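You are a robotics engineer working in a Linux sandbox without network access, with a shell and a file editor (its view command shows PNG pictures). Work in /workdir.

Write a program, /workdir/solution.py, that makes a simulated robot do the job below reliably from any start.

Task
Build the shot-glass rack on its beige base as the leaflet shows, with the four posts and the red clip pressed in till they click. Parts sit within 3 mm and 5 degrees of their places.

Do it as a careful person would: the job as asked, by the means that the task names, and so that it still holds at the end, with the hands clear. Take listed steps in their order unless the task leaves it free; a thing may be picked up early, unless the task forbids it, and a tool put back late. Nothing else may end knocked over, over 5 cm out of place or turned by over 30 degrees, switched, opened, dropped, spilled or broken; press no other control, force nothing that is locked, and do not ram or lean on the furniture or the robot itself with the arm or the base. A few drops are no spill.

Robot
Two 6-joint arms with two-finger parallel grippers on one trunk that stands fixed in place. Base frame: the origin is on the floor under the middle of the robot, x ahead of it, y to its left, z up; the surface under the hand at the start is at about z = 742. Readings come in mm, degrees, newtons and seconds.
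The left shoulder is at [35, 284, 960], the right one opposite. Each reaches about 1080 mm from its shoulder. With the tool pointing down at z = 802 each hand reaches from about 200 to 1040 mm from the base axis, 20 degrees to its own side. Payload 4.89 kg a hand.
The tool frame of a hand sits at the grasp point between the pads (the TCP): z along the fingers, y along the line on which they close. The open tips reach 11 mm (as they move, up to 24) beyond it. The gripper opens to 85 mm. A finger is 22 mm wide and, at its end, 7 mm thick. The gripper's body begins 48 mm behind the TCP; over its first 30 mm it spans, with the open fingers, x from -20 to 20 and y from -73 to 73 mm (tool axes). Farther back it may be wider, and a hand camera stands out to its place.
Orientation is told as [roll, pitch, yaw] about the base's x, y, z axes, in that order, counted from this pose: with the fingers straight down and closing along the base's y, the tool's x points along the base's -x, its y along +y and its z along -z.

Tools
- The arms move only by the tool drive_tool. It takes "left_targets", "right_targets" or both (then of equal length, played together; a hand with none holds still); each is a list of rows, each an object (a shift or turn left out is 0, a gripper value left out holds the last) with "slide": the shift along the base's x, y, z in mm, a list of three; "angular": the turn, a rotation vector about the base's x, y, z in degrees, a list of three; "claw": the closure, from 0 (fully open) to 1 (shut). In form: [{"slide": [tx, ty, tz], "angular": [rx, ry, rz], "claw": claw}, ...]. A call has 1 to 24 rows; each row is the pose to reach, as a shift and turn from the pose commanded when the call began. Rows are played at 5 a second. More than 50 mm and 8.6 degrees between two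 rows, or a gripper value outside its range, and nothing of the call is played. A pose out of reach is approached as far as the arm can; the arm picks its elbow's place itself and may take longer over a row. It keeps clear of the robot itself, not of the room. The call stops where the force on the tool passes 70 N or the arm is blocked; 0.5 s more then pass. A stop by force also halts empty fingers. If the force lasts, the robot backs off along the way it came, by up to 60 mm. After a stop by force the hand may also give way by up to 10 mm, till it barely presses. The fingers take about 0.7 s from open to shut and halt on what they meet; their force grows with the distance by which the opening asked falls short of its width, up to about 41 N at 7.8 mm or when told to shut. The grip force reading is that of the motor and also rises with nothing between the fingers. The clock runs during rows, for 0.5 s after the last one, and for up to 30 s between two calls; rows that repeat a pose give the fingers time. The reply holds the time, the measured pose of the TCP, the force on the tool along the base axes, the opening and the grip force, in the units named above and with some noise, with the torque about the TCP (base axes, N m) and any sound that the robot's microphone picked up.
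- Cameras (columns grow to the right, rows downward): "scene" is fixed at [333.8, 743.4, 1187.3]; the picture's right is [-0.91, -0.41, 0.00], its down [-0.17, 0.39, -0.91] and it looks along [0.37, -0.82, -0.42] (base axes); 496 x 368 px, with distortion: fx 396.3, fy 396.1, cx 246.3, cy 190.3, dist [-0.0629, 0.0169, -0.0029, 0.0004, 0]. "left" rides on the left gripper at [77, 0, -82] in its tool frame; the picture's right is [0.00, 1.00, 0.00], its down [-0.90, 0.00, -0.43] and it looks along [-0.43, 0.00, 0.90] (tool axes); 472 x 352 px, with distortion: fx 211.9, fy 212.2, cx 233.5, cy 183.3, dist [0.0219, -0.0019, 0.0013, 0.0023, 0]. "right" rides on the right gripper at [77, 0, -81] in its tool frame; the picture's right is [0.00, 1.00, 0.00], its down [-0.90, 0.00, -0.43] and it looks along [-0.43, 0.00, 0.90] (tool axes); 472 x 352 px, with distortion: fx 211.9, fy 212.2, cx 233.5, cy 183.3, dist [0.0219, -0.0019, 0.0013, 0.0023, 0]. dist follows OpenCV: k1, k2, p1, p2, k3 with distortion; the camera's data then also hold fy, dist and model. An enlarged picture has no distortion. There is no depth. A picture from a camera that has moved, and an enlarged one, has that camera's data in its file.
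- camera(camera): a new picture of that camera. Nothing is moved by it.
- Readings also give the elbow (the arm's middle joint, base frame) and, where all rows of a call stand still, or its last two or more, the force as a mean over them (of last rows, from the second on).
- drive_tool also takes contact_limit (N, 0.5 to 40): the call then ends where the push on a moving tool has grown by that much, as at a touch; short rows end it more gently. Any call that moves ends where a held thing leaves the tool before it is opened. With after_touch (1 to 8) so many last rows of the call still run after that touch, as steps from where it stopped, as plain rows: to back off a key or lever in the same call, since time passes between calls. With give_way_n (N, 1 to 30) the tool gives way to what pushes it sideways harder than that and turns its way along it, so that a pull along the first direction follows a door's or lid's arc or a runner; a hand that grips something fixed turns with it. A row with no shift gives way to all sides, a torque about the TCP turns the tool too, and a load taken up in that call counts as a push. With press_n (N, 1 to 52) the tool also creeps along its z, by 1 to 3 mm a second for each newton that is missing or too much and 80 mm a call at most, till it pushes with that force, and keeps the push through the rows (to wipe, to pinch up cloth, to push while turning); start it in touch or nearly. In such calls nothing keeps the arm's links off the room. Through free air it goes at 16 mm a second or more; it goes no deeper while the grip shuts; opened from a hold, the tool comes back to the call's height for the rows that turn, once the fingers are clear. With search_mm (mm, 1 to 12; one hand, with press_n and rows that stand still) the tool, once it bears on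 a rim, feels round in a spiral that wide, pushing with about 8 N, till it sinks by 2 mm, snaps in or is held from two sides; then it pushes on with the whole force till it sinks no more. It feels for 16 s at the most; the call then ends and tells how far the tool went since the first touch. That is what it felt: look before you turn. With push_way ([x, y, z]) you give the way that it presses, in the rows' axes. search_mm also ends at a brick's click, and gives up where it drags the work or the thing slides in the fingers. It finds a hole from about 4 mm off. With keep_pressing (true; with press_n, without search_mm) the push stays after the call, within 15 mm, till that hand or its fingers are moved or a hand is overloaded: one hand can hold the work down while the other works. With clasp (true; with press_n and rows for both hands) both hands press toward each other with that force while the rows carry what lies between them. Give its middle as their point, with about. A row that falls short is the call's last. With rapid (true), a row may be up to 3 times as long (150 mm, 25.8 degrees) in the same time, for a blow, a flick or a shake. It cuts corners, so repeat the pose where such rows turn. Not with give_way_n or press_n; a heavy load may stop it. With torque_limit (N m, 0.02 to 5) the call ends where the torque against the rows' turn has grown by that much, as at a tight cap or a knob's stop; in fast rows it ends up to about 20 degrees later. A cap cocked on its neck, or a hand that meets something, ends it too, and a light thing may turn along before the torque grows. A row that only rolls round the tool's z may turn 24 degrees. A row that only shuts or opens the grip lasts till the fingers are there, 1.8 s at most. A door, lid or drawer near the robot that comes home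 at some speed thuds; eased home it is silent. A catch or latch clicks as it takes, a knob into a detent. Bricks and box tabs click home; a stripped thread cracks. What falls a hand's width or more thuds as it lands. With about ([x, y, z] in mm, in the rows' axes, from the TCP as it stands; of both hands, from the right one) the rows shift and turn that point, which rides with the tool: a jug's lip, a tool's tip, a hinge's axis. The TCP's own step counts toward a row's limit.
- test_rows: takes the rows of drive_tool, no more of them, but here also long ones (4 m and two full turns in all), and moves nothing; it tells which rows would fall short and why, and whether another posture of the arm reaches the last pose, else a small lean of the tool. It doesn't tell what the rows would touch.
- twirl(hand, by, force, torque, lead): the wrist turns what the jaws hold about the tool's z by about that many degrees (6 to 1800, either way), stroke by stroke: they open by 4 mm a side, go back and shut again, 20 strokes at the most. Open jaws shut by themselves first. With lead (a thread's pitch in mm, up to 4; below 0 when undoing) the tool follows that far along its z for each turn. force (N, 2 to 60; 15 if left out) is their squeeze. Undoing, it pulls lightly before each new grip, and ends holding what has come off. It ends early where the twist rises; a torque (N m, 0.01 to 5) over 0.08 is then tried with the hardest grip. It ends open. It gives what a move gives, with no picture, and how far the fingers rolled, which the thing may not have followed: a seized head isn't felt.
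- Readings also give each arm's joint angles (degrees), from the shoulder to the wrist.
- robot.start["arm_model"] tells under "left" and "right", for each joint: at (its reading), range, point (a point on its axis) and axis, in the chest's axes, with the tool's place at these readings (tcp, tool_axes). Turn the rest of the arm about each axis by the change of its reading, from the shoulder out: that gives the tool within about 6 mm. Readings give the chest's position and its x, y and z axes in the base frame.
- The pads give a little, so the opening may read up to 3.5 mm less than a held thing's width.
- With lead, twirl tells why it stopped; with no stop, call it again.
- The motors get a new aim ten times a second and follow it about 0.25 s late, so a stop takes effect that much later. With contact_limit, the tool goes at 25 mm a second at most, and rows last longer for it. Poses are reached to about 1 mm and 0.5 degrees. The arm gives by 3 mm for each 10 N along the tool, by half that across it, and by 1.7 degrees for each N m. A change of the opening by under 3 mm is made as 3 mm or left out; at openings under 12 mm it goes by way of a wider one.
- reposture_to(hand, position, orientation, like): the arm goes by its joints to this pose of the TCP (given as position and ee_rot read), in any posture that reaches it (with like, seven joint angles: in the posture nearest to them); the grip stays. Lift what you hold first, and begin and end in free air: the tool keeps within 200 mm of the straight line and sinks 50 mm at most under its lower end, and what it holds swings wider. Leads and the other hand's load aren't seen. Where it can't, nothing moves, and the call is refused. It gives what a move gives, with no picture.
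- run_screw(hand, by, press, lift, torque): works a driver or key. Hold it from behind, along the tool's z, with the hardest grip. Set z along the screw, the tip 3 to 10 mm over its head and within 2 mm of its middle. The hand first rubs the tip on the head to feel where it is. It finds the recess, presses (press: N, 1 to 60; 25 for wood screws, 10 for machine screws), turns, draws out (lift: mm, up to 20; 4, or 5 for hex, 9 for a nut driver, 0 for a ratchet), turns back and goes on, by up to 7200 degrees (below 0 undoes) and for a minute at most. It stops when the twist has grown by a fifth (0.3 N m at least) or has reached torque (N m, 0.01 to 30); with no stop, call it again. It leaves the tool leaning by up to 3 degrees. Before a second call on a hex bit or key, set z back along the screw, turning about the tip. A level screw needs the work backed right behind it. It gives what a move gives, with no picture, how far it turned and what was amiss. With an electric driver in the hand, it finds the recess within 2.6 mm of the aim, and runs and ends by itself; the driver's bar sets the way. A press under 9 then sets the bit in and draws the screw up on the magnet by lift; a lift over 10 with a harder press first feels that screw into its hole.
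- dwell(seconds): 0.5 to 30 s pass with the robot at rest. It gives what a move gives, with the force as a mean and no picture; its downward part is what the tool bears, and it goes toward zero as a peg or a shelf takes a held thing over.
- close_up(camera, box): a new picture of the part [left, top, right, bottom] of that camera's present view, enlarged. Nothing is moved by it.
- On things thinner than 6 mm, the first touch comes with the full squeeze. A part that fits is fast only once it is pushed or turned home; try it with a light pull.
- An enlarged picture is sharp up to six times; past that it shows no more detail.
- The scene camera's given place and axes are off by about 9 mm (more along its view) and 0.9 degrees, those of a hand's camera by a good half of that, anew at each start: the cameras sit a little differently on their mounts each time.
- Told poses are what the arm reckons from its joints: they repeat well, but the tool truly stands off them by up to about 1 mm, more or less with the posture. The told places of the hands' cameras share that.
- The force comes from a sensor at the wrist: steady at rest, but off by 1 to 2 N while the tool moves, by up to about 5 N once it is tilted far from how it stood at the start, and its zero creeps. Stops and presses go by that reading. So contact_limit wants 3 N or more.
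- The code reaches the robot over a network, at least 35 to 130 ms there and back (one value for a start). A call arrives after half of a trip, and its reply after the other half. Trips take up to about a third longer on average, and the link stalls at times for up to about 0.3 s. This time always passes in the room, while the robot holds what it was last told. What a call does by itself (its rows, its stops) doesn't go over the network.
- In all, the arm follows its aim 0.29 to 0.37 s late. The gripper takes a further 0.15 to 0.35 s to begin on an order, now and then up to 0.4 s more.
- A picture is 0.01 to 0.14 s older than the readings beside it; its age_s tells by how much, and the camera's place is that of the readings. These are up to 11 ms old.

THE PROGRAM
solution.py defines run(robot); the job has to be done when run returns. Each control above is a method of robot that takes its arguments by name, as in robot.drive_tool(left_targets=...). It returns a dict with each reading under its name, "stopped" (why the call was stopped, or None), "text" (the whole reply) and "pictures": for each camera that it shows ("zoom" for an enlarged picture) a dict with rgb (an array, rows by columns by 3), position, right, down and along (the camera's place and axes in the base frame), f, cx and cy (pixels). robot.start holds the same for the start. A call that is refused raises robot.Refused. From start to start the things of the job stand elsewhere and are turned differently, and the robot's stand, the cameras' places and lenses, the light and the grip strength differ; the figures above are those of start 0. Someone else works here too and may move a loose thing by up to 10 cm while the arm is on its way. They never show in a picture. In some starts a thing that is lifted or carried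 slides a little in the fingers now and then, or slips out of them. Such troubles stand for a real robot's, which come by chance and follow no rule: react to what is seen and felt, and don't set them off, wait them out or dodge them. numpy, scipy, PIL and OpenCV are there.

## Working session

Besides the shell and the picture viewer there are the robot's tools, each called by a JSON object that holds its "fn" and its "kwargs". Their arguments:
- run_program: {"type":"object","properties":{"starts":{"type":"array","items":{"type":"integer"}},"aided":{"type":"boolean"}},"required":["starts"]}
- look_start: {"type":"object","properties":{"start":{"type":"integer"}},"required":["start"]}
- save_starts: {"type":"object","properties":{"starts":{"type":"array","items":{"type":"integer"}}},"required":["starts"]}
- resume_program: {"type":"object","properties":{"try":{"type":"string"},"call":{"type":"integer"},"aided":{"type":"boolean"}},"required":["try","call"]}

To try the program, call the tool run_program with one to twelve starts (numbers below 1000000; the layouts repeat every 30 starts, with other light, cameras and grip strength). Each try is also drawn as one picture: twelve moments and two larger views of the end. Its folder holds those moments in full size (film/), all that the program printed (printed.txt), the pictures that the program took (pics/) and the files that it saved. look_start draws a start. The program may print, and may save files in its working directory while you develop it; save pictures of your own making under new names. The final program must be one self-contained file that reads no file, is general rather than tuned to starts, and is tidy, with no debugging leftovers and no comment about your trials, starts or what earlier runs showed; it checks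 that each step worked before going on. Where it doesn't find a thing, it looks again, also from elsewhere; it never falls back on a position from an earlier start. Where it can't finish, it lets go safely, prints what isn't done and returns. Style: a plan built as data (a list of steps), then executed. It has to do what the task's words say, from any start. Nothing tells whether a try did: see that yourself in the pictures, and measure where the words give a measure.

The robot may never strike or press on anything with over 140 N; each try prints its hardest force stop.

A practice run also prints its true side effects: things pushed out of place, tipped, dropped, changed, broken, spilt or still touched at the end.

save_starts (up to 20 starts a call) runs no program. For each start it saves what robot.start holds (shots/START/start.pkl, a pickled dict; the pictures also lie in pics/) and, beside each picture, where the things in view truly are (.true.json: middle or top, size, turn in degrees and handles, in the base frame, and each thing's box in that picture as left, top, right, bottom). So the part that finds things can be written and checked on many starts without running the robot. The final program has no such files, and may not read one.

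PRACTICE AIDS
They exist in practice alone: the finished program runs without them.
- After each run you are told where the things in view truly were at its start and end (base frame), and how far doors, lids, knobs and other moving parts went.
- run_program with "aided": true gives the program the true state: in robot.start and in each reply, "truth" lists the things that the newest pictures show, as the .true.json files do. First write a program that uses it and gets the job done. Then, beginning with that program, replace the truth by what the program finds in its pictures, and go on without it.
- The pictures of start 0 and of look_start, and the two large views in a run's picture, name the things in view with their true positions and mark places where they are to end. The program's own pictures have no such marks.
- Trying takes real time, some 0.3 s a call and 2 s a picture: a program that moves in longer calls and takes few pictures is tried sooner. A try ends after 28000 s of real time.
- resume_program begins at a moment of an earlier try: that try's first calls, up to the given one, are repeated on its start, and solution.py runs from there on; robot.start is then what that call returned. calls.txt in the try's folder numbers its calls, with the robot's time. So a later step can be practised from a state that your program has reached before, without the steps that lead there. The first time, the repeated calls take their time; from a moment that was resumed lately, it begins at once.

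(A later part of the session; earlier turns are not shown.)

```bash
cd /workdir && cat src/d_arms.py src/e_grasps.py
```

```text
# ---------------------------------------------------------------- arms

FLIP = turn(pitch=180)
UPPER_ARM, FOREARM, WRIST_ASIDE, WRIST_LINK, WRIST_BACK = 425, 392, 134, 100, 242
STRETCH_RANGE, ROLL_LIMIT = (250, 806), 168


def tool_pose(xyz, pitch=0, yaw=0):
    return pose(xyz, (0, pitch, yaw)) @ FLIP


class Arm:
    """One arm's readings, geometry, camera and load."""

    def __init__(self, name, start):
        self.name = name
        self.side = 1 if name == "left" else -1
        self.shoulder = np.add(start["chest position"], (60, 420 * self.side, 0))
        self.home = tool_pose((380, 450 * self.side, 1100))
        self.read(start)
        picture = start["pictures"][name]
        self.mount = inv(self.tool) @ told_pose(picture)
        self.mount_error = np.eye(4)
        self.white = white_of(picture)
        self.frame = np.array(picture["rgb"].shape[1::-1])
        self.focal, self.centre = picture["f"], (picture["cx"], picture["cy"])
        self.load = self.grasp = None

    def read(self, reply):
        self.tool = pose(reply[f"{self.name}_position"], reply[f"{self.name}_ee_rot"]) @ FLIP
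        self.gap = reply[f"{self.name}_finger_gap"]

    @property
    def held(self):
        """The load, with its pose in the room."""
        return self.load.moved(self.tool)

    def solids(self, T):
        """The shapes and poses of the hand and its load, were the tool at T."""
        load = [(self.load.shape, T @ self.load.pose)] if self.load else []
        return [(gripper_shape(round(self.gap)), T)] + load

    def wrist(self, position, pointing):
        """The wrist's three joints, from the tool inward, and the level axis of the innermost."""
        outer = position - WRIST_BACK * pointing
        x, y, _ = outer - self.shoulder
        heading = np.arctan2(y, x) + self.side * np.arcsin(min(1, WRIST_ASIDE / np.hypot(x, y)))
        across = np.array([-np.sin(heading), np.cos(heading), 0])
        middle = outer - WRIST_LINK * unit(np.cross(pointing, across))
        return outer, middle, middle + self.side * WRIST_ASIDE * across, self.side * across

    def unrolled(self, position, pointing):
        """The tool's pose with its last joint at 0."""
        outer, middle, *_ = self.wrist(position, pointing)
        T, x = pose(position), unit(middle - outer)
        T[:3, :3] = np.c_[x, np.cross(pointing, x), pointing]
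        return T

    def posture(self, T):
        """The arm's stretch and the roll of its last joint at this tool pose."""
        inner = self.wrist(T[:3, 3], T[:3, 2])[2]
        x, y, _ = T[:3, 0] @ self.unrolled(T[:3, 3], T[:3, 2])[:3, :3]
        return norm(inner - self.shoulder), np.degrees(np.arctan2(y, x))

    def balls(self, T):
        """Centres and radii of balls that make up the arm and the hand, were the tool at T."""
        outer, middle, inner, outward = self.wrist(T[:3, 3], T[:3, 2])
        stretch, way = norm(inner - self.shoulder), unit(inner - self.shoulder)
        along = min(UPPER_ARM, (stretch ** 2 + UPPER_ARM ** 2 - FOREARM ** 2) / (2 * stretch))
        up = self.side * np.cross(way, outward)
        elbow = self.shoulder + along * way + np.sqrt(UPPER_ARM ** 2 - along ** 2) * up
        joints = [apply(T, (0, 0, -100)), outer, middle, inner, elbow,
                  elbow - 138 * outward, self.shoulder - 138 * outward]
        links = [np.c_[np.linspace(a, b + 20 * unit(b - a), 12), np.full(12, radius)]
                 for a, b, radius in zip(joints, joints[1:], (42, 42, 42, 45, 60, 58))]
        skin = apply(T, gripper_shape(round(self.gap)).skin[::6])
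        return np.vstack([*links, np.c_[skin, np.zeros(len(skin))]])

    def distance(self, T, other, other_T):
        """The gap between this arm and the other, with their tools at these poses."""
        a, b = self.balls(T), other.balls(other_T)
        return (cdist(a[:, :3], b[:, :3]) - a[:, 3:] - b[:, 3]).min()

    def reaches(self, T):
        stretch, roll = self.posture(T)
        return STRETCH_RANGE[0] < stretch < STRETCH_RANGE[1] and abs(roll) < ROLL_LIMIT

    def within_reach(self, T):
        """The pose, drawn toward the shoulder as far as is needed to reach it."""
        while self.posture(T)[0] > STRETCH_RANGE[1]:
            T = pose(8 * unit((self.shoulder - T[:3, 3]) * (1, 1, 0))) @ T
        return T

    def path(self, start, goal, count):
        """Poses along a straight move, turning the way round that the last joint allows."""
        rolls = self.posture(start)[1], self.posture(goal)[1]
        poses = []
        for t in np.arange(1, count + 1) / count:
            T = start + t * (goal - start)
            poses.append(self.unrolled(T[:3, 3], unit(T[:3, 2])) @ turn(yaw=np.interp(t, (0, 1), rolls)))
        return poses

    def rows_needed(self, start, goal, stride):
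        poses = [start, *self.path(start, goal, 6)]
        steps = np.array([difference(b, a) for a, b in zip(poses, poses[1:])])
        rows = max(norm(steps[:, :3], axis=1).max() / stride, norm(steps[:, 3:], axis=1).max() / 8)
        return max(1, int(np.ceil(6 * rows)))


class Hands:
    """Moves the two arms and takes their pictures."""

    def __init__(self, robot):
        self.robot = robot
        self.lost = None
        self.clicked = False
        self.arms = [Arm(name, robot.start) for name in ("left", "right")]

    def other(self, arm):
        return self.arms[arm is self.arms[0]]

    def play(self, paths, claw=None, **options):
        for arm, path in paths.items():
            steps = [difference(T, arm.tool).tolist() for T in path]
            grip = {} if claw is None else {"claw": claw}
            options[f"{arm.name}_targets"] = [{"slide": s[:3], "angular": s[3:], **grip} for s in steps]
        reply = self.robot.drive_tool(**options)
        self.clicked |= bool(re.search("heard:.*(snap|click)", reply["text"]))
        for arm in self.arms:
            arm.read(reply)
        for arm in self.arms:
            if arm.load and arm.gap < max(1, arm.grasp.width - 5):
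                self.lost, arm.load = arm.held, None
                raise Trouble(f"the {self.lost.kind} slipped out of the jaws")
        return reply

    def move(self, goals, **options):
        """Moves the given arms straight to their goals, through free air, and checks that they arrive."""
        for _ in range(2):
            self.head_for(goals, **options)
            if all(np.abs(difference(goal, arm.tool)).max() < 5 for arm, goal in goals.items()):
                return
        raise Trouble("a hand fell short of its goal")

    def head_for(self, goals, **options):
        count = max(arm.rows_needed(arm.tool, goal, 48) for arm, goal in goals.items())
        paths = {arm: arm.path(arm.tool, goal, count) + [goal] for arm, goal in goals.items()}
        left, right = self.arms
        both = [[arm.tool, *paths.get(arm, [arm.tool] * count)] for arm in self.arms]
        gaps = [left.distance(a, right, b) for a, b in zip(*both)]
        if min(gaps) < min(10, gaps[0] - 2):
            raise Trouble("the arms would meet")
        for part in np.array_split(np.arange(count + 1), 1 + count // 20):
            reply = self.play({arm: [path[k] for k in part] for arm, path in paths.items()}, **options)
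            if reply["stopped"]:
                raise Trouble(reply["stopped"])

    def feel(self, arm, goal, limit=5, stride=4):
        """Moves slowly toward the goal until a touch; gives the distance that is left."""
        count = min(23, arm.rows_needed(arm.tool, goal, stride))
        self.play({arm: arm.path(arm.tool, goal, count) + [goal]}, contact_limit=limit)
        return norm(difference(goal, arm.tool)[:3])

    def press(self, arm, force, sway=0, rows=12):
        """Pushes down, circling with this radius."""
        angles = np.linspace(0, 3 * np.pi, rows - 2)
        path = [pose((sway * np.cos(a), sway * np.sin(a), 0)) @ arm.tool for a in angles]
        self.play({arm: path + [arm.tool] * 2}, press_n=force, push_way=[0, 0, -1])

    def set_jaws(self, arm, gap):
        self.play({arm: [arm.tool] * 2}, claw=float(np.clip(1 - gap / 85, 0, 1)))

    def view(self, arm):
        return View(self.robot.camera(camera=arm.name)["pictures"][arm.name], arm, self.other(arm))

    def close_view(self, arm, points):
        """A picture of these points, as large as it can be."""
        local = apply(inv(arm.tool @ arm.mount @ arm.mount_error), points)
        pixels = arm.focal * local[:, :2] / np.maximum(local[:, 2:], 10) + arm.centre
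        low, high = (np.clip(p, 0, arm.frame) for p in (pixels.min(0), pixels.max(0)))
        size = arm.frame * max(1 / 6, *((high - low) / arm.frame))
        if size[0] > 0.9 * arm.frame[0]:
            return self.view(arm)
        corner = np.clip((low + high - size) / 2, 0, arm.frame - size)
        reply = self.robot.close_up(camera=arm.name, box=[*corner.tolist(), *(corner + size).tolist()])
        return View(reply["pictures"]["zoom"], arm, self.other(arm))


# ---------------------------------------------------------------- grasps

X, Y, Z = np.eye(3)
LOOK_BACK = 70
MEETING_POINT = (470, 0, 960)
PASSING_COST = 4
NUDGING_COST = 2


class Grasp:
    """A way to hold a part: the tool's pose in the part's frame.

    The pads close on the centre and their tips reach depth beyond it. Tilt leans the hand
    toward its camera.
    """

    def __init__(self, centre, pointing, camera_side, width, depth, tilt, cost, entries):
        self.frame = pose(centre)
        self.frame[:3, :3] = np.c_[camera_side, np.cross(pointing, camera_side), pointing]
        self.hand = turn(pitch=-tilt) @ pose((0, 0, depth - fingertip(width)))
        self.pose = self.frame @ self.hand
        self.width, self.opening, self.cost = width, width + entries[0].play, cost
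        self.entries = entries
        self.approaches = np.array([self.frame @ turn(roll=e.lean) @ pose((0, e.shift, 0)) @ self.hand
                                    for e in entries])


# How the open hand comes in: with this much play, shifted toward one finger and leaning about
# the part. The part centres and squares up as the jaws close.
Entry = namedtuple("Entry", "cost play shift lean")


def grasps(centre, pointing, camera_sides, width, depths, tilts, shift=0, lean=0, play=12, cost=0):
    """All combinations; the first depth is the best."""
    entries = sorted(Entry((play - gap) / 6 + abs(aside) / 4 + abs(angle) / 12, gap, aside, angle)
                     for gap in (play, 7) for angle in {0, -lean, lean}
                     for aside in {0, *(np.array([-1, -0.5, 0.5, 1]) * shift * (gap == play))})
    return [Grasp(centre, pointing, side, width, depth, tilt, cost + (depths[0] - depth) / 3, entries)
            for side, depth, tilt in itertools.product(camera_sides, depths, tilts)]


def rail_grasps(offset):
    return [*grasps((offset, 0, 9), -Z, [X], 22, (7, 4.5, 2), (0, 12, 24), 4, 10, 11),
            *grasps((offset + 40, 0, 9), -Z, [X], 22, (7, 3), (0, 12), 4, 0, 11, cost=3),
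            *grasps((offset - 65, 0, 9), -Z, [X], 22, (7, 3), (0, 12), 4, 0, 11, cost=3),
            *grasps((-45, 0, 8), -Y, [X, -X], 16, (7, 2), (0,), 4, 10),
            *grasps((0, 0, 7), Z, [X], 22, (7, 2), (0,), 4, 10, cost=2)]


DIVIDER_GRASPS = [*grasps((22, 0, 41), -Z, [X], 4, (9, 2, -1), (0, 12, 24), 4, play=16),
                  *grasps((-32, 0, 25), -Y, [X, -X], 50, (6, 3.5, 2.5), (0,), 4, cost=1)]
WIDE_TILTS = (0, -12, 12, -24, 24)
# For each part, the grasp that seats it comes first; the others take it as it may lie.
GRASPS = {
    "long divider": DIVIDER_GRASPS,
    "short divider": DIVIDER_GRASPS,
    "long rail": rail_grasps(30),
    "short rail": rail_grasps(10),
    "clip": [*grasps((0, 0, 31), -Z, [X], 6, (7, 4), (0, 15, 30), 3, play=10),
             *grasps((0, 0, 7), -Y, [Z, -Z], 35, (8, 5), (0, -18, 18, -36, 36), 4, 10),
             *grasps((0, 0, 4), -X, [-Z], 20, (0,), (0,), 4, 10, cost=2)],
    "post": [*grasps((0, 0, 42), -Z, [X], 20, (10,), (0, 15, 30, 45), 4),
             *grasps((0, 0, 19), -X, [Z, -Z], 20, (8.5, 6, 4), WIDE_TILTS, 5.5, 10),
             *grasps((0, 0, -1), -X, [Z, -Z], 11, (7, 4), (0,), 4, 10, cost=4),
             *grasps((0, 0, 66), -X, [Z, -Z], 8, (7, 4), (0,), 4, 10, cost=4),
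             *grasps((0, 0, 63), -Z, [X], 8, (6,), (0,), cost=8),
             *grasps((0, 0, 5), Z, [X], 11, (5,), (0,), cost=8)],
}

# One hand's hold on a part at a place. The part's pose is turned as suits the grasp, and the
# tool's pose is given in the part's frame.
Hold = namedtuple("Hold", "cost arm grasp part tool opening")
# The part goes from the giver's to the taker's grasp at these two tool poses.
Passing = namedtuple("Passing", "cost giver taker giving taking offered taken")
Lookout = namedtuple("Lookout", "cost tool")
Route = namedtuple("Route", "cost thing pick passings place lookout")
# The shut fingertips start at this tool pose, on top of a part to roll it or else behind it.
Nudge = namedtuple("Nudge", "cost thing arm tool stroke rolls")


def cheapest(options):
    return min(filter(None, options), key=lambda option: option.cost, default=None)


def symmetries(kind):
    return [turn(yaw=yaw) for yaw in range(0, 360, 30 if kind == "post" else 180)]


def backed(tool, distance):
    return tool @ pose((0, 0, -distance))


def holds(arms, thing, picking):
    """The holds in which the hand points down well enough, cheapest first."""
    found = []
    for symmetry, grasp in itertools.product(symmetries(thing.kind), GRASPS[thing.kind]):
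        part = thing.pose @ symmetry
        slants = np.degrees(np.arccos(np.clip(-grasp.approaches[:, :3, 2] @ part[2, :3], -1, 1)))
        for k in np.flatnonzero(slants[:None if picking else 1] < 47):
            entry = grasp.entries[k]
            cost = (slants[k] / 20) ** 2 + entry.cost + grasp.cost * picking
            found += [Hold(cost, arm, grasp, part, grasp.approaches[k], grasp.width + entry.play)
                      for arm in arms]
    return sorted(found, key=lambda hold: hold.cost)


def strain(arm, tool):
    """The cost of the arm's posture, with room to lift the hand."""
    if not (arm.reaches(tool) and arm.reaches(raised(tool, LOOK_BACK))):
        return np.inf
    stretch, roll = arm.posture(tool)
    return stretch / 800 + max(0, stretch - 770) / 30 + abs(roll) / 250


def tightness(hold, obstacles, table):
    """The cost of the hand's nearness to other things, as it comes in and as it grips."""
    tool, hand = hold.part @ hold.tool, gripper_shape(hold.opening)
    if apply(tool, hand.skin)[:, 2].min() < table + 0.8:
        return np.inf
    stages = [(hand, backed(tool, 25)), (hand, tool), (gripper_shape(hold.grasp.width), tool)]
    room = min(shape.clearance(T, t.shape, t.pose, 8) for shape, T in stages for t in obstacles)
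    return max(0, 5 - room) ** 2 / 5


def lookout(watcher, arm, tool, seat, obstacles):
    """Where the other hand best sees across this hand's jaws, as they seat a part; or None."""
    options = []
    for angle, tilt in itertools.product(range(-45, 136, 15), (35, 50)):
        T = tool_pose(seat.middle + (0, 0, 20), -tilt, -angle * watcher.side) @ pose((50, 0, -233))
        cost = abs(T[:3, 1] @ tool[:3, 1]) + ((angle - 45) / 110) ** 2 + (tilt - 35) / 50
        if watcher.reaches(T):
            options.append(Lookout(cost, T))
    for option in sorted(options, key=lambda option: option.cost):
        gaps = itertools.chain(
            (watcher.distance(option.tool, arm, raised(tool, height)) for height in (0, 70)),
            (watcher.distance(T, arm, raised(tool, 50)) for T in watcher.path(watcher.home, option.tool, 8)),
            (gripper_shape(85).clearance(option.tool, t.shape, t.pose) for t in obstacles))
        if all(gap > 28 for gap in gaps):
            return option
    return None


@functools.cache
def passing(kind, giver, taker, giving, taking):
    """The cheapest way to pass a part on between these grasps, or None."""
    options = []
    for symmetry in symmetries(kind):
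        offered, taken = giving.pose, symmetry @ taking.pose
        alike = abs(offered[:3, 1] @ taken[:3, 1])
        if 0.1 < alike < 0.99 or abs(offered[:3, 2] @ taken[:3, 2]) > 0.7:
            continue
        up = -unit(offered[:3, 2] + taken[:3, 2])
        left = unit(taken[:3, 2] - offered[:3, 2]) * giver.side
        part = pose(MEETING_POINT)
        part[:3, :3] = [np.cross(left, up), left, up]
        offered, taken = part @ offered, part @ taken
        if giver.reaches(offered) and taker.reaches(taken):
            room = gripper_shape(giving.width).clearance(offered, gripper_shape(taking.opening), taken)
            cost = PASSING_COST + 3 * alike + max(0, 2 - room) ** 2 + abs(taker.posture(taken)[1]) / 250
            if room > 0.5:
                options.append(Passing(cost, giver, taker, giving, taking, offered, taken))
    return cheapest(options)


def shifting(thing):
    """The ways to shift a part that lies flat: the fingertips' start and stroke, its motion, if it rolls."""
    skin = apply(thing.pose, thing.shape.skin)
    axis = thing.pose[:3, thing.shape.axis]
    if abs(axis[2]) > 0.2:
        return
    for angle, share in itertools.product((0, 90, 180, 270), (0.35, 0.6, 1)):
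        way = apply(turn(yaw=angle), unit(axis * (1, 1, 0)))
        if thing.kind == "post" and angle % 180:
            shift = 14 * share * way
            yield thing.middle + 10 * Z - shift / 2, 2 * shift, pose(shift), True
        else:
            behind = thing.middle + way * (((skin - thing.middle) @ way).min() - 14)
            start = np.r_[behind[:2], skin[:, 2].min() + 1.5]
            yield start, (50 * share + 3) * way, pose(50 * share * way), False


def propping(divider, table):
    """The same for a leaning divider: its foot is pushed inward, so that its top stands proud."""
    foot, top = sorted(apply(divider.pose, [(0, 0, 0), (0, 0, 50)]), key=lambda end: end[2])
    way, run = unit((top - foot) * (1, 1, 0)), norm((top - foot)[:2])
    steeper = Rotation.align_vectors([unit(16 * way + 47 * Z)], [unit(top - foot)])[0].as_rotvec(degrees=True)
    motion = pose(foot + (run - 16) * way) @ from_vector(np.r_[0, 0, 0, steeper]) @ pose(-foot)
    yield np.r_[(foot - 15.5 * way)[:2], max(foot[2] - 4, table + 1.5)], (run - 9) * way, motion, False


class Planner:
    """Finds the ways to take a part to one seat, with one hand or by passing it on."""

    def __init__(self, arms, seat, base, loose, table, failed_grips):
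        self.arms, self.kind, self.table, self.failed_grips = arms, seat.kind, table, failed_grips
        self.obstacles = base.pieces + loose
        self.places, self.known = {}, {}
        for hold in holds(arms, seat, picking=False):
            tool = hold.part @ hold.tool
            blindness = max(0, norm((apply(tool, (77, 0, 0)) - base.middle)[:2]) - 110) / 25
            cost = hold.cost + blindness + strain(hold.arm, tool)
            best = self.places.get((hold.arm, hold.grasp))
            if cost < (best.cost if best else 30):
                cost += tightness(hold, self.obstacles, table)
                view = lookout(arms[hold.arm is arms[0]], hold.arm, tool, seat, loose)
                if view:
                    route = Route(cost + 2 * view.cost, None, None, [], hold, view.tool)
                    self.places[hold.arm, hold.grasp] = cheapest([route, best])

    def onward(self, arm, grasp, passings_left=2):
        """The best route for a part that this arm holds with this grasp, or None."""
        key = arm, grasp, passings_left
            best = self.places.get((arm, grasp))
            taker = self.arms[arm is self.arms[0]]
            for taking in GRASPS[self.kind] if passings_left else []:
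                rest = taking.cost == 0 and self.onward(taker, taking, passings_left - 1)
                if rest and not (best and best.cost < rest.cost + PASSING_COST):
                    step = passing(self.kind, arm, taker, grasp, taking)
                    best = cheapest([best, step and rest._replace(
                        cost=rest.cost + step.cost, passings=[step, *rest.passings])])
            self.known[key] = best

    def distrust(self, tool):
        """The cost of gripping where that has failed, and the more so in the same way."""
        return sum(2.5 + 2.5 * (np.abs((tool * failed)[:3, 1:3].sum(0)).min() > 0.99)
                   for failed in self.failed_grips if norm((tool - failed)[:3, 3]) < 10)

    def route(self, thing, motion=np.eye(4)):
        """The best route for a thing from where it rests, or from where a motion leaves it; or None."""
        obstacles = [t for t in self.obstacles if t is not thing]
        least = min((place.cost for place in self.places.values()), default=np.inf)
        best = Route(60, thing, None, [], None, None)
        for pick in holds(self.arms, thing.moved(motion), picking=True):
            limit = best.cost - least - PASSING_COST * ((pick.arm, pick.grasp) not in self.places)
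            cost, tool = pick.cost, pick.part @ pick.tool
            if cost < limit:
                cost += strain(pick.arm, tool) + self.distrust(tool)
            if cost < limit:
                cost += tightness(pick, obstacles, self.table)
            rest = cost < limit and self.onward(pick.arm, pick.grasp)
            if rest:
                best = cheapest([best, rest._replace(cost=cost + rest.cost, thing=thing, pick=pick)])
        return best if best.pick else None

    def nudges(self, thing):
        """The ways to move a part to where it is easier to grip; their costs include the route from there."""
        obstacles = [t for t in self.obstacles if t is not thing]
        for start, stroke, motion, rolls in propping(thing, self.table) if thing.leans else shifting(thing):
            heading = np.degrees(np.arctan2(stroke[1], stroke[0]))
            gaps = [min(map(thing.moved(np.eye(4) + t * (motion - np.eye(4))).clearance, obstacles))
                    for t in np.linspace(0, 1, 5)]
            taller = [t for t in obstacles if t.corners()[:, 2].max() > start[2]]
            options = []
            for arm, twist in itertools.product(self.arms, range(0, 360, 180 if rolls else 90)):
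                tool = backed(tool_pose(start, 0, heading + twist), fingertip(0))
                tools = [pose(t * stroke) @ tool for t in (0, 0.5, 1)]
                room = min(gripper_shape(0).clearance(T, t.shape, t.pose) for T in tools for t in taller)
                cost = max(strain(arm, T) for T in tools) + 4 / max(room - 1, 1e-3) - gaps[-1] / 30
                options.append(Nudge(NUDGING_COST + cost + (not rolls), thing, arm, tool, stroke, rolls))
            nudge = cheapest(options)
            clear = thing.leans or min(gaps) > min(gaps[0], 2) - 0.7
            route = nudge.cost < 10 and clear and self.route(thing, motion)
            if route:
                yield nudge._replace(cost=nudge.cost + route.cost)
```

```bash
cd /workdir && cat src/f_builder.py src/g_plan.py; cat dev/debug.py dev/lib.py dev/build.sh
```

```text
# ---------------------------------------------------------------- keeping track

TABLE_HEIGHT = 741.5
WORK_AREA = (330, -620), (1000, 660)
STATIONS = [((540, 390), (540, -130)), ((790, 390), (790, -130)),
            ((790, 130), (790, -390)), ((540, 130), (540, -390))]
STATION_SHIFTS = [(0, 0), (-90, 80), (-50, -80)]
# The qualities that a fit needs: to be noted, to be believed from close by and from afar.
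FAINT, PLAIN, CLEAR = 0.2, 0.45, 0.5


class Surveyor(Hands):
    """Keeps track of the rack and of the loose things, and moves the hands among them."""

    def __init__(self, robot):
        super().__init__(robot)
        self.table = TABLE_HEIGHT
        self.rack = None
        self.loose = []
        self.ruled_out = []
        self.shifts = itertools.cycle(STATION_SHIFTS)

    @property
    def things(self):
        return (self.rack.pieces if self.rack else []) + self.loose

    def room(self, arm, T):
        """How far the hand and its load would be from everything else at this pose."""
        other = self.other(arm)
        obstacles = [(t.shape, t.pose) for t in self.things] + other.solids(other.tool)
        return min(shape.clearance(at, *obstacle) for shape, at in arm.solids(T) for obstacle in obstacles)

    def travel(self, arm, goal):
        """Goes up, across at the lowest height that clears everything, and gently down to the goal."""
        for height in self.table + np.array([170, 200, 250, 320]):
            start, end = (arm.within_reach(raised(T, max(0, height - T[2, 3]))) for T in (arm.tool, goal))
            if all(self.room(arm, T) > 20 for T in arm.path(start, end, 16)[:-1]):
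                break
        for T, options in ((start, {}), (end, {}), (goal, {"contact_limit": 12})):
            if np.abs(difference(T, arm.tool)).max() > 2:
                self.move({arm: T}, **options)

    def make_way(self, arm):
        other = self.other(arm)
        self.travel(other, other.home)

    def scan(self):
        """Pictures of the whole work area from above, from other places each time."""
        views = []
        for places in np.add(STATIONS, next(self.shifts)):
            self.move({arm: arm.within_reach(tool_pose((x, y, self.table + 300)))
                       for arm, (x, y) in zip(self.arms, places)})
            for arm, (x, y) in zip(self.arms, places):
                patch = np.add((x, y, self.table), [(-135, -150, 0), (-135, 150, 0), (160, 0, 0)])
                for view in (self.view(arm), self.close_view(arm, patch)):
                    view.hands += arm.solids(arm.tool)[1:]
                    views.append(view)
        return views

    def look_around(self, arm, point, span):
        """Pictures from three sides of what lies within span of a point."""
        views = []
        self.make_way(arm)
        for yaw, pitch in ((-90, 18), (0, -25), (70, 10)):
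            aimed = tool_pose(point, pitch, yaw * arm.side)
            tools = [arm.within_reach(aimed @ pose((-17, 0, -distance))) for distance in (200, 240, 290)]
            self.travel(arm, max(tools, key=lambda tool: self.room(arm, tool)))
            views.append(self.close_view(arm, point + span * np.vstack([X, Y, -X, -Y])))
        self.travel(arm, arm.home)
        return views

    def find_rack(self, top):
        if self.rack:
            found = best_of(map(top.confirm, [self.rack, *top.find_near(self.rack, 44, 2)]))
            if found.quality < 0.3:
                raise Trouble("the rack is not to be seen")
            self.rack = found
            return
        guesses = top.guesses(Thing("base", pose()), range(0, 360, 2), 1)
        if not guesses:
            raise Trouble("the base is not to be seen")
        views = [view for arm in self.arms for view in self.look_around(arm, guesses[0].middle, 400)]
        self.rack = calibrate(self.arms, views, guesses[0])
        self.table = self.rack.pose[2, 3]

    def survey(self, step):
        """Finds everything anew; a part that was lost is also looked for from close by."""
        views = self.scan()
        self.find_rack(TopView(views, self.table, *WORK_AREA))
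        top = TopView(views, self.table, *WORK_AREA)
        expected = [*self.loose, *filter(None, [self.lost]), Thing(step.kind, self.rack.pose @ step.seat)]
        found = [thing if thing.kind in FIXTURES else top.confirm(thing) for thing in expected]
        self.accept([thing for thing in found if thing.kind in FIXTURES])
        for kind in list(filter(self.missing, KINDS)):
            if kind == "post":
                found += [top.confirm(Thing(kind, holder.pose @ hole))
                          for holder in self.parts("post holder") for hole in HOLDER_HOLES]
            found += top.find(kind, [self.rack, *(thing for thing in self.loose if thing.certainty > CLEAR)])
            self.accept(found)
        if self.lost:
            self.find_lost()
        self.settle_doubts(step.kind)
        if not self.parts(step.kind) and self.missing(step.kind):
            self.lost = top.find_fallen(step.kind, self.things, tilts=[False])
            if self.lost:
                self.find_lost()

    def examine(self, place):
        """Looks closely around a part's place; the known parts of its kind there are confirmed or dropped."""
        point = np.r_[place.middle[:2], self.table + 30]
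        arm = min(self.arms, key=lambda arm: norm(arm.shoulder - point))
        views = self.look_around(arm, point, 100 + place.shape.radius)
        for thing in self.parts(place.kind):
            if norm((thing.middle - point)[:2]) < 100:
                self.loose.remove(thing)
                seen = fit(thing, views, others=self.things)
                (self.loose if seen.certainty > PLAIN else self.ruled_out).append(seen.rated(1))
        return TopView(views, self.table, point[:2] - 100, point[:2] + 100)

    def settle_doubts(self, kind):
        while doubtful := [thing for thing in self.parts(kind) if thing.certainty < CLEAR]:
            if any(arm.load for arm in self.arms):
                return
            self.examine(doubtful[0])

    def find_lost(self):
        """Searches the place where a part was lost for one that lies in an unusual way."""
        kind, top = self.lost.kind, self.examine(self.lost)
        if self.missing(kind) or any(thing.certainty < CLEAR for thing in self.parts(kind)):
            fallen = top.find_fallen(kind, self.things)
            if fallen and fallen.quality > PLAIN:
                self.lost = fallen.rated(1)
                self.accept([*self.loose, self.lost])

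    def parts(self, kind):
        return [thing for thing in self.loose if thing.kind == kind]

    def missing(self, kind):
        known = self.things + [arm.load for arm in self.arms if arm.load]
        return KINDS[kind].count - sum(thing.kind == kind for thing in known)

    def accept(self, found):
        """Takes the clearest of the things found for the loose ones, as far as they fit in."""
        def trust(thing):
            misses = sum(t.kind == thing.kind and norm(t.middle - thing.middle) < 8 for t in self.ruled_out)
            return thing.quality * 0.6 ** misses

        self.loose = []
        for thing in sorted(found, key=trust, reverse=True):
            if self.missing(thing.kind) and thing.quality > FAINT and not any(map(thing.overlaps, self.things)):
                self.loose.append(thing)

    def rack_views(self, arm, part):
        """Both hands' views of a part at the rack, which is found anew and ties them together."""
        own, side = (self.close_view(eye, part.corners(50)) for eye in (arm, self.other(arm)))
        rack = fit(self.rack, [own], others=[part])
        seen = fit(rack, [side], NEARLY, [part])
        if min(rack.quality, seen.quality) < 0.4:
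            raise Trouble("the rack is not where it was")
        self.rack = rack
        side.shift = rack.pose @ inv(seen.pose)
        return [own, side]

    def measure_load(self, arm, views):
        """Finds how the load sits in the jaws."""
        seen = search(arm.held, views, IN_JAWS, self.rack.pieces, arm.tool[:3, :3], SLIDES, 0.55)
        if seen.quality < 0.3:
            raise Trouble(f"the {seen.kind} is not to be seen in the jaws")
        arm.load = seen.moved(inv(arm.tool))


# ---------------------------------------------------------------- handling parts

HOVER = 14
SEATED = 2.5
EASY, HARD = 5, 18
ATTEMPTS = 10


class Builder(Surveyor):
    """Takes the parts to their seats."""

    def __init__(self, robot):
        super().__init__(robot)
        self.trouble = "a part does not go home"
        self.failed_grips = []

    def pick(self, thing, hold):
        arm, tool = hold.arm, hold.part @ hold.tool
        self.make_way(arm)
        self.failed_grips.append(tool)
        self.set_jaws(arm, hold.opening)
        self.travel(arm, backed(tool, LOOK_BACK))
        self.loose.remove(thing)
        self.lost = thing
        view = self.close_view(arm, thing.corners(30 if thing.shape.radius > 50 else 15))
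        heading = turn(yaw=np.degrees(np.arctan2(arm.tool[1, 0], arm.tool[0, 0])))[:3, :3]
        part = search(Thing(thing.kind, hold.part), [view], ON_TABLE, self.things, heading, SHIFTS, CLEAR)
        if part.certainty < 0.4:
            raise Trouble(f"the {thing.kind} is not where it was")
        self.take(arm, part, hold.grasp, hold.tool)
        self.failed_grips.pop()
        self.lost = None
        self.move({arm: raised(arm.tool, LOOK_BACK)})

    def take(self, arm, part, grasp, approach):
        """Goes in along the fingers and grips."""
        goal = part.pose @ approach
        self.move({arm: backed(goal, 45)})
        if self.feel(arm, goal) > 3:
            raise Trouble(f"the fingers met something on their way to the {part.kind}")
        miss = apply(inv(arm.tool), goal[:3, 3]) * (1, 0, 1)
        self.set_jaws(arm, 0)
        if not max(1, grasp.width - 4) < arm.gap < grasp.width + 2:
            raise Trouble(f"the jaws did not close on the {part.kind}")
        arm.load, arm.grasp = Thing(part.kind, pose(miss) @ inv(grasp.pose)), grasp

    def let_go(self, arm, distance):
        arm.load = None
        self.set_jaws(arm, arm.gap + 12)
        self.move({arm: backed(arm.tool, distance)})

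    def nudge(self, nudge):
        """Rolls or pushes a part with the shut fingertips."""
        arm = nudge.arm
        self.make_way(arm)
        self.set_jaws(arm, 0)
        self.travel(arm, raised(nudge.tool, 25))
        self.lost = nudge.thing
        if nudge.rolls:
            if self.feel(arm, raised(nudge.tool, -5), 3, stride=2) > 1.5:
                goal = pose(nudge.stroke) @ arm.tool
                self.play({arm: arm.path(arm.tool, goal, 18) + [goal] * 2}, press_n=4, push_way=[0, 0, -1])
        elif self.feel(arm, nudge.tool) < 3:
            self.feel(arm, pose(nudge.stroke) @ arm.tool, 8, stride=3)
            self.move({arm: pose(-3 * unit(nudge.stroke)) @ arm.tool})
        self.move({arm: raised(arm.tool, LOOK_BACK)})

    def put_down(self, arm):
        """Sets the load down on the nearest free patch of the table."""
        lowest = min(apply(T, shape.skin)[:, 2].min() for shape, T in arm.solids(arm.home))
        places = itertools.product(range(400, 801, 40), arm.side * np.arange(-100, 501, 40))
        tools = [raised(tool_pose((x, y, arm.home[2, 3])), self.table - lowest) for x, y in places]
        self.make_way(arm)
        tool = min(tools, key=lambda T: strain(arm, T) - self.room(arm, T))
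        self.travel(arm, raised(tool, 30))
        self.feel(arm, raised(tool, -10), 4)
        self.lost = arm.held
        self.let_go(arm, LOOK_BACK)

    def hand_over(self, step):
        giver, taker = step.giver, step.taker
        self.make_way(giver)
        self.travel(giver, step.offered)
        self.set_jaws(taker, step.taking.opening)
        self.move({taker: backed(step.taken, 110)})
        self.measure_load(giver, [self.close_view(arm, giver.held.corners(25)) for arm in self.arms])
        part = giver.held.pose @ step.giving.pose @ inv(step.offered) @ step.taken @ inv(step.taking.pose)
        self.take(taker, Thing(giver.load.kind, part), step.taking, step.taking.pose)
        self.let_go(giver, 80)

    def line_up(self, arm, seat, height):
        """Brings the load over its seat, by sight; gives the tool's pose for the seated part."""
        for _ in range(4):
            self.measure_load(arm, self.rack_views(arm, arm.held))
            goal = self.rack.pose @ seat @ inv(arm.load.pose)
            miss = np.abs(difference(raised(goal, height), arm.tool))
            if miss[:3].max() < 4 and miss[3:].max() < 2:
                break
            self.move({arm: raised(goal, height)})
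        return goal

    def insert(self, arm, seat, step):
        """Lowers the load into its seat, easing it past what it catches on."""
        for tries_left in (2, 1, 0):
            goal = self.line_up(arm, seat, step.depth + HOVER)
            self.move({arm: raised(goal, step.depth + 4)})
            self.feel(arm, raised(goal, -2), 6)
            note('left', difference(goal, arm.tool))
            if arm.tool[2, 3] - goal[2, 3] > SEATED:
                self.press(arm, 5, sway=1.5, rows=18)
                note('swayed', difference(goal, arm.tool))
            if arm.tool[2, 3] - goal[2, 3] < (SEATED if tries_left else step.depth / 2):
                return
            self.move({arm: raised(goal, step.depth + HOVER)})
        raise Trouble(f"the {step.kind} does not go into its seat")

    def press_home(self, arm, part):
        """Presses on top of the part with the shut fingertips, until it clicks."""
        tool = arm.tool.copy()
        tool[:3, 3] = apply(part.pose, (0, 0, part.shape.high[2])) - fingertip(0) * tool[:3, 2]
        self.set_jaws(arm, 0)
        self.move({arm: raised(tool, 10)})
        self.feel(arm, raised(tool, -4))
        for force in (30, 52, 52):
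            if not self.clicked:
                self.press(arm, force)
        note('clicked', self.clicked, difference(tool, arm.tool))
        self.move({arm: raised(tool, 50)})

    def seated_part(self, arm, seat, kind):
        """The part as it is seen at its seat, and how far its ends are from their places."""
        views = self.rack_views(arm, Thing(kind, self.rack.pose @ seat))
        wanted = Thing(kind, self.rack.pose @ seat)
        axes = (wanted.pose @ FLIP)[:3, :3]
        seen = search(wanted, views, IN_JAWS, self.rack.pieces, axes, SLIDES_UP, 0.5)
        if seen.quality < 0.35:
            raise Trouble(f"the {kind} is not to be seen in its seat")
        note('seated', seen.quality, norm(seen.ends - wanted.ends, axis=1).max(), difference(inv(wanted.pose) @ seen.pose, np.eye(4)))
        return seen, norm(seen.ends - wanted.ends, axis=1).max()

    def place(self, route, step):
        """Puts the load into its seat; tells whether it is home."""
        arm, seat = route.place.arm, inv(self.rack.pose) @ route.place.part
        self.make_way(arm)
        self.travel(arm, raised(route.place.part @ inv(arm.load.pose), step.depth + HOVER))
        self.move({self.other(arm): route.lookout})
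        self.insert(arm, seat, step)
        self.lost = arm.held
        self.let_go(arm, 50)
        part, miss = self.seated_part(arm, seat, step.kind)
        if step.clicks and miss < 6:
            self.press_home(arm, part)
        if self.clicked if step.clicks else miss < SEATED:
            return True
        self.lost = part
        self.loose.append(part)
        return False

    def choose(self, step):
        """The best route to the seat, or a nudge that frees a part for it; or None.

        A part that has gone astray is taken first, then one that the growing rack would hem in.
        """
        seat = Thing(step.kind, self.rack.pose @ step.seat)
        planner = Planner(self.arms, seat, self.rack, self.loose, self.table, self.failed_grips)
        for arm in self.arms:
            if arm.load:
                return planner.onward(arm, arm.grasp)
        parts = self.parts(step.kind)
        astray = [thing for thing in parts if thing is self.lost or thing.clearance(seat) < 2]
        near = [t for t in parts if self.rack.shape.distance(apply(inv(self.rack.pose), [t.middle]))[0] < 80]
        routes = {thing: planner.route(thing) for thing in astray or parts}
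        near.sort(key=lambda thing: -routes[thing].cost if routes.get(thing) else -np.inf)
        for group in [astray] if astray else [*([thing] for thing in near), parts]:
            best = cheapest(routes[thing] for thing in group)
            if not best or best.cost > EASY + PASSING_COST * len(best.passings):
                best = cheapest([best, *(nudge for thing in group for nudge in planner.nudges(thing))])
            if best and best.cost < HARD:
                break
        return best

    def fit_part(self, step):
        self.settle_doubts(step.kind)
        route = self.choose(step)
        if not route:
            raise Trouble(f"no {step.kind} is found that the hands can take to its seat")
        if isinstance(route, Nudge):
            self.nudge(route)
            self.withdraw()
            self.survey(step)
            return False
        if route.pick:
            self.pick(route.thing, route.pick)
        for passing_step in route.passings:
            self.hand_over(passing_step)
        return self.place(route, step)

    def withdraw(self):
        """Takes the hands home; an empty one first lets go of whatever it may touch."""
        for arm in self.arms:
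            if not arm.load and self.room(arm, arm.tool) < 25:
                self.let_go(arm, 50)
        for arm in sorted(self.arms, key=lambda arm: -arm.tool[2, 3]):
            self.travel(arm, arm.home)
            if not arm.load:
                self.set_jaws(arm, 85)

    def free_hands(self):
        self.withdraw()
        for arm in self.arms:
            if arm.load:
                self.put_down(arm)
                self.travel(arm, arm.home)

    def carry_out(self, step):
        """Tries a step until it is done, looking at everything anew after each trouble."""
        upset, self.clicked, done = not self.rack, False, False
        for attempt in range(ATTEMPTS):
            try:
                if upset:
                    self.free_hands() if attempt % 3 == 0 else self.withdraw()
                    self.survey(step)
                upset = False
                done = self.fit_part(step)
            except (Trouble, self.robot.Refused) as trouble:
                note("TROUBLE", trouble)
                upset, self.trouble = True, trouble
            if done or step.clicks and self.clicked:
                self.rack.riders += (Thing(step.kind, step.seat),)
                self.lost = None
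                return True
        return False

    def finish(self):
        """Leaves both hands empty and clear of the work; tells whether that worked."""
        for _ in range(3):
            try:
                self.free_hands()
                return True
            except (Trouble, self.robot.Refused) as trouble:
                self.trouble = trouble
        return False


# ---------------------------------------------------------------- the plan

# The seat is in the base's frame; depth is how far the part slides into it.
Step = namedtuple("Step", "kind seat depth clicks")
PLAN = [
    *(Step("long divider", pose((0, y, 6)), 36, False) for y in (0, 44, -44)),
    *(Step("short divider", pose((x, 0, 6), (0, 0, 90)), 50, False) for x in (-22, 22, -66, 66)),
    Step("clip", pose((0, -102, 20)), 13, True),
    *(Step("post", pose((x, y, 30)), 12, True) for x, y in CORNERS),
    *(Step("long rail", pose((0, y, 82)), 19, False) for y in (95.2, -95.2)),
    *(Step("short rail", pose((x, 0, 82), (0, 0, 90)), 19, False) for x in (117.4, -117.4)),
]


def run(robot):
    builder = Builder(robot)
    undone = list(itertools.dropwhile(builder.carry_out, PLAN))
    if undone:
        print(f"Stopped because {builder.trouble}. Not fitted:", ", ".join(step.kind for step in undone))
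    if not builder.finish():
        print(f"The hands are not clear, because {builder.trouble}.")


# ================= DEBUG (dev only)
import pickle, sys, traceback, time, os
np.set_printoptions(precision=1, suppress=True, linewidth=200)
_log = open('log.txt', 'w'); _S = dict(t=0, n=0, pics=[], depth=0, truth={}, calls=0)
def _f(x): return '%.2f' % x if isinstance(x, (float, np.floating)) else str(x)
def note(*a): _log.write('%5.0f #%d ' % (_S['t'], _S['calls']) + ' '.join(map(_f, a)) + '\n'); _log.flush()
def _draw(view, things, others=(), sc=1.5):
    im = cv2.resize(np.clip(255*(view.image.clip(0)/255)**.8, 0, 255).astype(np.uint8)[:, :, ::-1], None, fx=sc, fy=sc, interpolation=cv2.INTER_CUBIC)
    for t in things:
        m = Edges([view], t, others, 2.5)
        if not m.enough: continue
        for p, s in zip(view.project(m.points)[0], m.nearest(0)[1]):
            cv2.circle(im, tuple(np.round(((p+.5)*sc-.5)*16).astype(int)), 16, (0, int(255*s), int(255*(1-s))), -1, cv2.LINE_AA, 4)
    return im
def _pack(view): return dict(pic=view.pic, hand=view.arm.name, gap=view.gap0, err=view.arm.mount_error, shift=view.shift, other=view.other0)
_fit = fit; _search = search
def fit(thing, views, freedom=ON_TABLE, others=(), axes=np.eye(3)):
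    return _rec(_fit(thing, views, freedom, others, axes), thing, views, freedom, others, axes)
def search(thing, views, freedom, others, axes, *a):
    return _rec(_search(thing, views, freedom, others, axes, *a), thing, views, freedom, others, axes)
def _rec(r, thing, views, freedom, others, axes):
    names = [f.name for f in traceback.extract_stack()][:-2] + ['']
    if not {'confirm', 'calibrate', 'sight_base', 'search', 'find_fallen'} & set(names):
        _S['n'] += 1; os.makedirs('fits', exist_ok=True)
        d = np.r_[(r.middle - thing.middle) @ axes, difference(r.pose, thing.pose)[3:] @ axes]
        note('  fit%03d' % _S['n'], names[-2], thing.kind, 'q', r.quality, d)
        if thing.kind != 'base' or r.quality < .5:
            im = np.hstack([cv2.resize(_draw(v, [r], others), (708, 528)) for v in views[:2]]); cv2.putText(im, '%s %.2f' % (names[-2], r.quality), (60, 16), 0, .6, (0, 255, 255))
            cv2.imwrite('fits/%03d.jpg' % _S['n'], im)
            pickle.dump(dict(views=[_pack(v) for v in views], kind=thing.kind, pose=thing.pose, out=r.pose, freedom=freedom, axes=axes,
                         others=[(t.kind, t.pose) for t in others], who=names[-2], riders=[(t.kind, t.pose) for t in thing.riders]), open('fits/%03d.pkl' % _S['n'], 'wb'))
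    return r
_vi = View.__init__
def _view_init(self, picture, arm, other):
    _vi(self, picture, arm, other); self.pic = picture; self.gap0 = arm.gap; self.other0 = (other.gap, other.tool)
View.__init__ = _view_init
_scan = Builder.scan
def _scan2(self):
    _S['truth'] = {}; views = _scan(self); _S['views'] = views; return views
Builder.scan = _scan2
_la = Builder.look_around
def _la2(self, arm, point, span):
    if self.rack: _S['truth'] = {}
    _S['point'] = point; _S['around'] = _la(self, arm, point, span); return _S['around']
Builder.look_around = _la2
_pr = Planner.route
def _route(self, thing, *a):
    r = _pr(self, thing, *a)
    if not r or r.cost > 4:
        sl = lambda h: np.degrees(np.arccos(np.clip(-(h.part @ h.tool)[2, 2], -1, 1)))
        note('  route', *[m[:3, 3] for m in a], thing.kind, thing.middle, thing.quality, r and '%.1f %s%.0f w%d open%d %s %s%.0f' % (r.cost, r.pick.arm.name, sl(r.pick), r.pick.grasp.width, r.pick.opening, '>' * len(r.passings), r.place.arm.name, sl(r.place)))
    return r
Planner.route = _route
class _Robot:
    def __init__(s, r): s.r = r; s.start = r.start; s.Refused = r.Refused
    def __getattr__(s, k):
        def call(**a):
            r = getattr(s.r, k)(**a); _S['calls'] += 1; _S['t'] = r.get('t', _S['t'])
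            for t in r.get('truth') or []: _S['truth'][t['name'], tuple(t['centre'])] = t
            if k == 'drive_tool':
                extra = [l for l in r['text'].split('\n') if not l.startswith(('t:', 'left_', 'right_', 'chest', 'left joints', 'right joints'))]
                opts = {n: v for n, v in a.items() if 'targets' not in n and n != 'push_way'}
                h = 'left' if 'left_targets' in a else 'right'; rows = a[h + '_targets']
                if extra or opts or 'claw' in rows[0] and rows[0]['claw'] == 1:
                    note('   ', h[0].upper(), opts, 'claw' in rows[0] and rows[0]['claw'] or '', 'gap', r[h + '_finger_gap'], 'F', r[h + '_force'], 'z', r[h + '_position'][2], ' | '.join(extra).replace('the force on the tool changed by as much as was asked; the commanded pose now lies on the row\'s line, as far along as the tool got', 'touch'))
            return r
        return call
def _wrap(name):
    f = getattr(Builder, name)
    def g(self, *a, **k):
        note(name, *[getattr(x, 'kind', None) or getattr(x, 'name', None) or '' for x in a], *([a[0].cost, a[0].tool[:3, 3], a[0].stroke, a[0].rolls] if name == 'nudge' else []))
        try: r = f(self, *a, **k)
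        except Trouble as e: raise
        if name == 'find_lost':
            note('lost', self.lost.kind, self.lost in self.loose, self.lost.middle, self.lost.quality, self.lost.pose[2, :3], [(t['centre'], t.get('tilt'), t['yaw']) for t in _S['truth'].values() if norm(np.array(t['centre']) - self.lost.middle) < 45])
            _S['fl'] = _S.get('fl', -1) + 1
            pickle.dump(dict(views=[_pack(v) for v in _S['around']], truth=list(_S['truth'].values()), start=_S['start'], table=self.table, point=_S['point'], lost=(self.lost.kind, self.lost.pose), known=[(t.kind, t.pose) for t in self.things if t is not self.lost]), open('lost%d.pkl' % _S['fl'], 'wb'))
        if name == 'survey':
            note('base', self.rack.pose[:3, 3], self.rack.quality, ' '.join('%s%s %.0f (%.0f %.0f);' % (t.kind[0], t.kind.split()[-1][:3], 100 * t.quality, *t.middle[:2]) for t in sorted(self.loose, key=lambda t: t.kind)))
            _S['sv'] = _S.get('sv', -1) + 1
            pickle.dump(dict(views=[_pack(v) for v in _S['views']], truth=list(_S['truth'].values()), start=_S['start'], seated=[(t.kind, t.pose) for t in self.rack.riders], known=[(t.kind, t.pose) for t in self.things]), open('scan%d.pkl' % _S['sv'], 'wb'))
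        return r
    setattr(Builder, name, g)
for _n in ('survey', 'pick', 'hand_over', 'place', 'nudge', 'put_down', 'find_lost', 'examine'): _wrap(_n)
_run = run
def run(robot):
    _S['start'] = dict(robot.start); t0 = time.time()
    try: _run(_Robot(robot))
    except Exception: note(traceback.format_exc()); print(traceback.format_exc()[-600:])
    note('end; real', time.time() - t0, 'cpu', time.process_time())
import os; os.environ['OMP_NUM_THREADS']=os.environ['OPENBLAS_NUM_THREADS']='1'
import sys,pickle,time,types,glob; sys.path.insert(0,'/workdir/dev')
for f in sorted(glob.glob('/workdir/src/[a-y]_*.py')): exec(compile(open(f).read(),f,'exec'))
from mont import mont
np.set_printoptions(precision=2,suppress=True,linewidth=160)
def load(f): return pickle.load(open(f,'rb'))
def fake_arm(start,hand,gap=85):
    a=types.SimpleNamespace(gap=gap,name=hand,mount_error=np.eye(4));p=start['pictures'][hand]
    tool=pose(start[hand+'_position'],start[hand+'_ee_rot'])@turn(0,180)
    a.mount=inv(tool)@told_pose(p);a.white=white_of(p);return a
def draw(view,things,sc=1.5,others=(),win=.8):
    im=cv2.resize(np.clip(255*(view.image.clip(0)/255)**.8,0,255).astype(np.uint8)[:,:,::-1],None,fx=sc,fy=sc,interpolation=cv2.INTER_CUBIC)
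    for t in things:
        m=Edges([view],t,others,2.5)
        if not m.enough: continue
        for p,s in zip(view.project(m.points)[0],m.nearest(0)[1]):
            cv2.circle(im,tuple(np.round(((p+.5)*sc-.5)*16).astype(int)),14,(0,int(255*s),int(255*(1-s))),-1,cv2.LINE_AA,4)
    return im
def yaw_of(T): return np.degrees(np.arctan2(T[1,0],T[0,0]))
def unpack(v,start):
    a=fake_arm(start,v['hand'],v['gap']);a.mount_error=v['err']
    w=View(v['pic'],a,types.SimpleNamespace(gap=v['other'][0],tool=v['other'][1]));w.shift=v['shift'];return w
def run_dir(tag): return sorted(glob.glob(f'/workdir/runs/{tag}'))[-1]
def get_fit(tag,n):
    r=run_dir(tag);d=load(f'{r}/fits/{n:03d}.pkl');st=load(f'{r}/scan0.pkl')['start']
    d['V']=[unpack(v,st) for v in d['views']];d['O']=[Thing(*o) for o in d['others'] if o[0] in KINDS];d['T']=Thing(d['kind'],d['pose'],1,[Thing(*o) for o in d.get('riders',[])]);return d
def get_scan(tag,n):
    d=load(f'{run_dir(tag)}/scan{n}.pkl');d['V']=[unpack(v,d['start']) for v in d['views']];d['K']=[Thing(*o) for o in d['known'] if o[0] in KINDS];return d
def note(*a): pass
def grid(ims,cols=2,size=(708,528),out='/tmp/a.png'):
    ims=[cv2.resize(i,size) for i in ims];ims+=[ims[0]*0]*(-len(ims)%cols)
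    cv2.imwrite(out,np.vstack([np.hstack(ims[k:k+cols]) for k in range(0,len(ims),cols)]))
#!/bin/bash
# build.sh [extra files...]  -> solution.py
cd /workdir; cat src/[a-y]_*.py "$@" > solution.py
```

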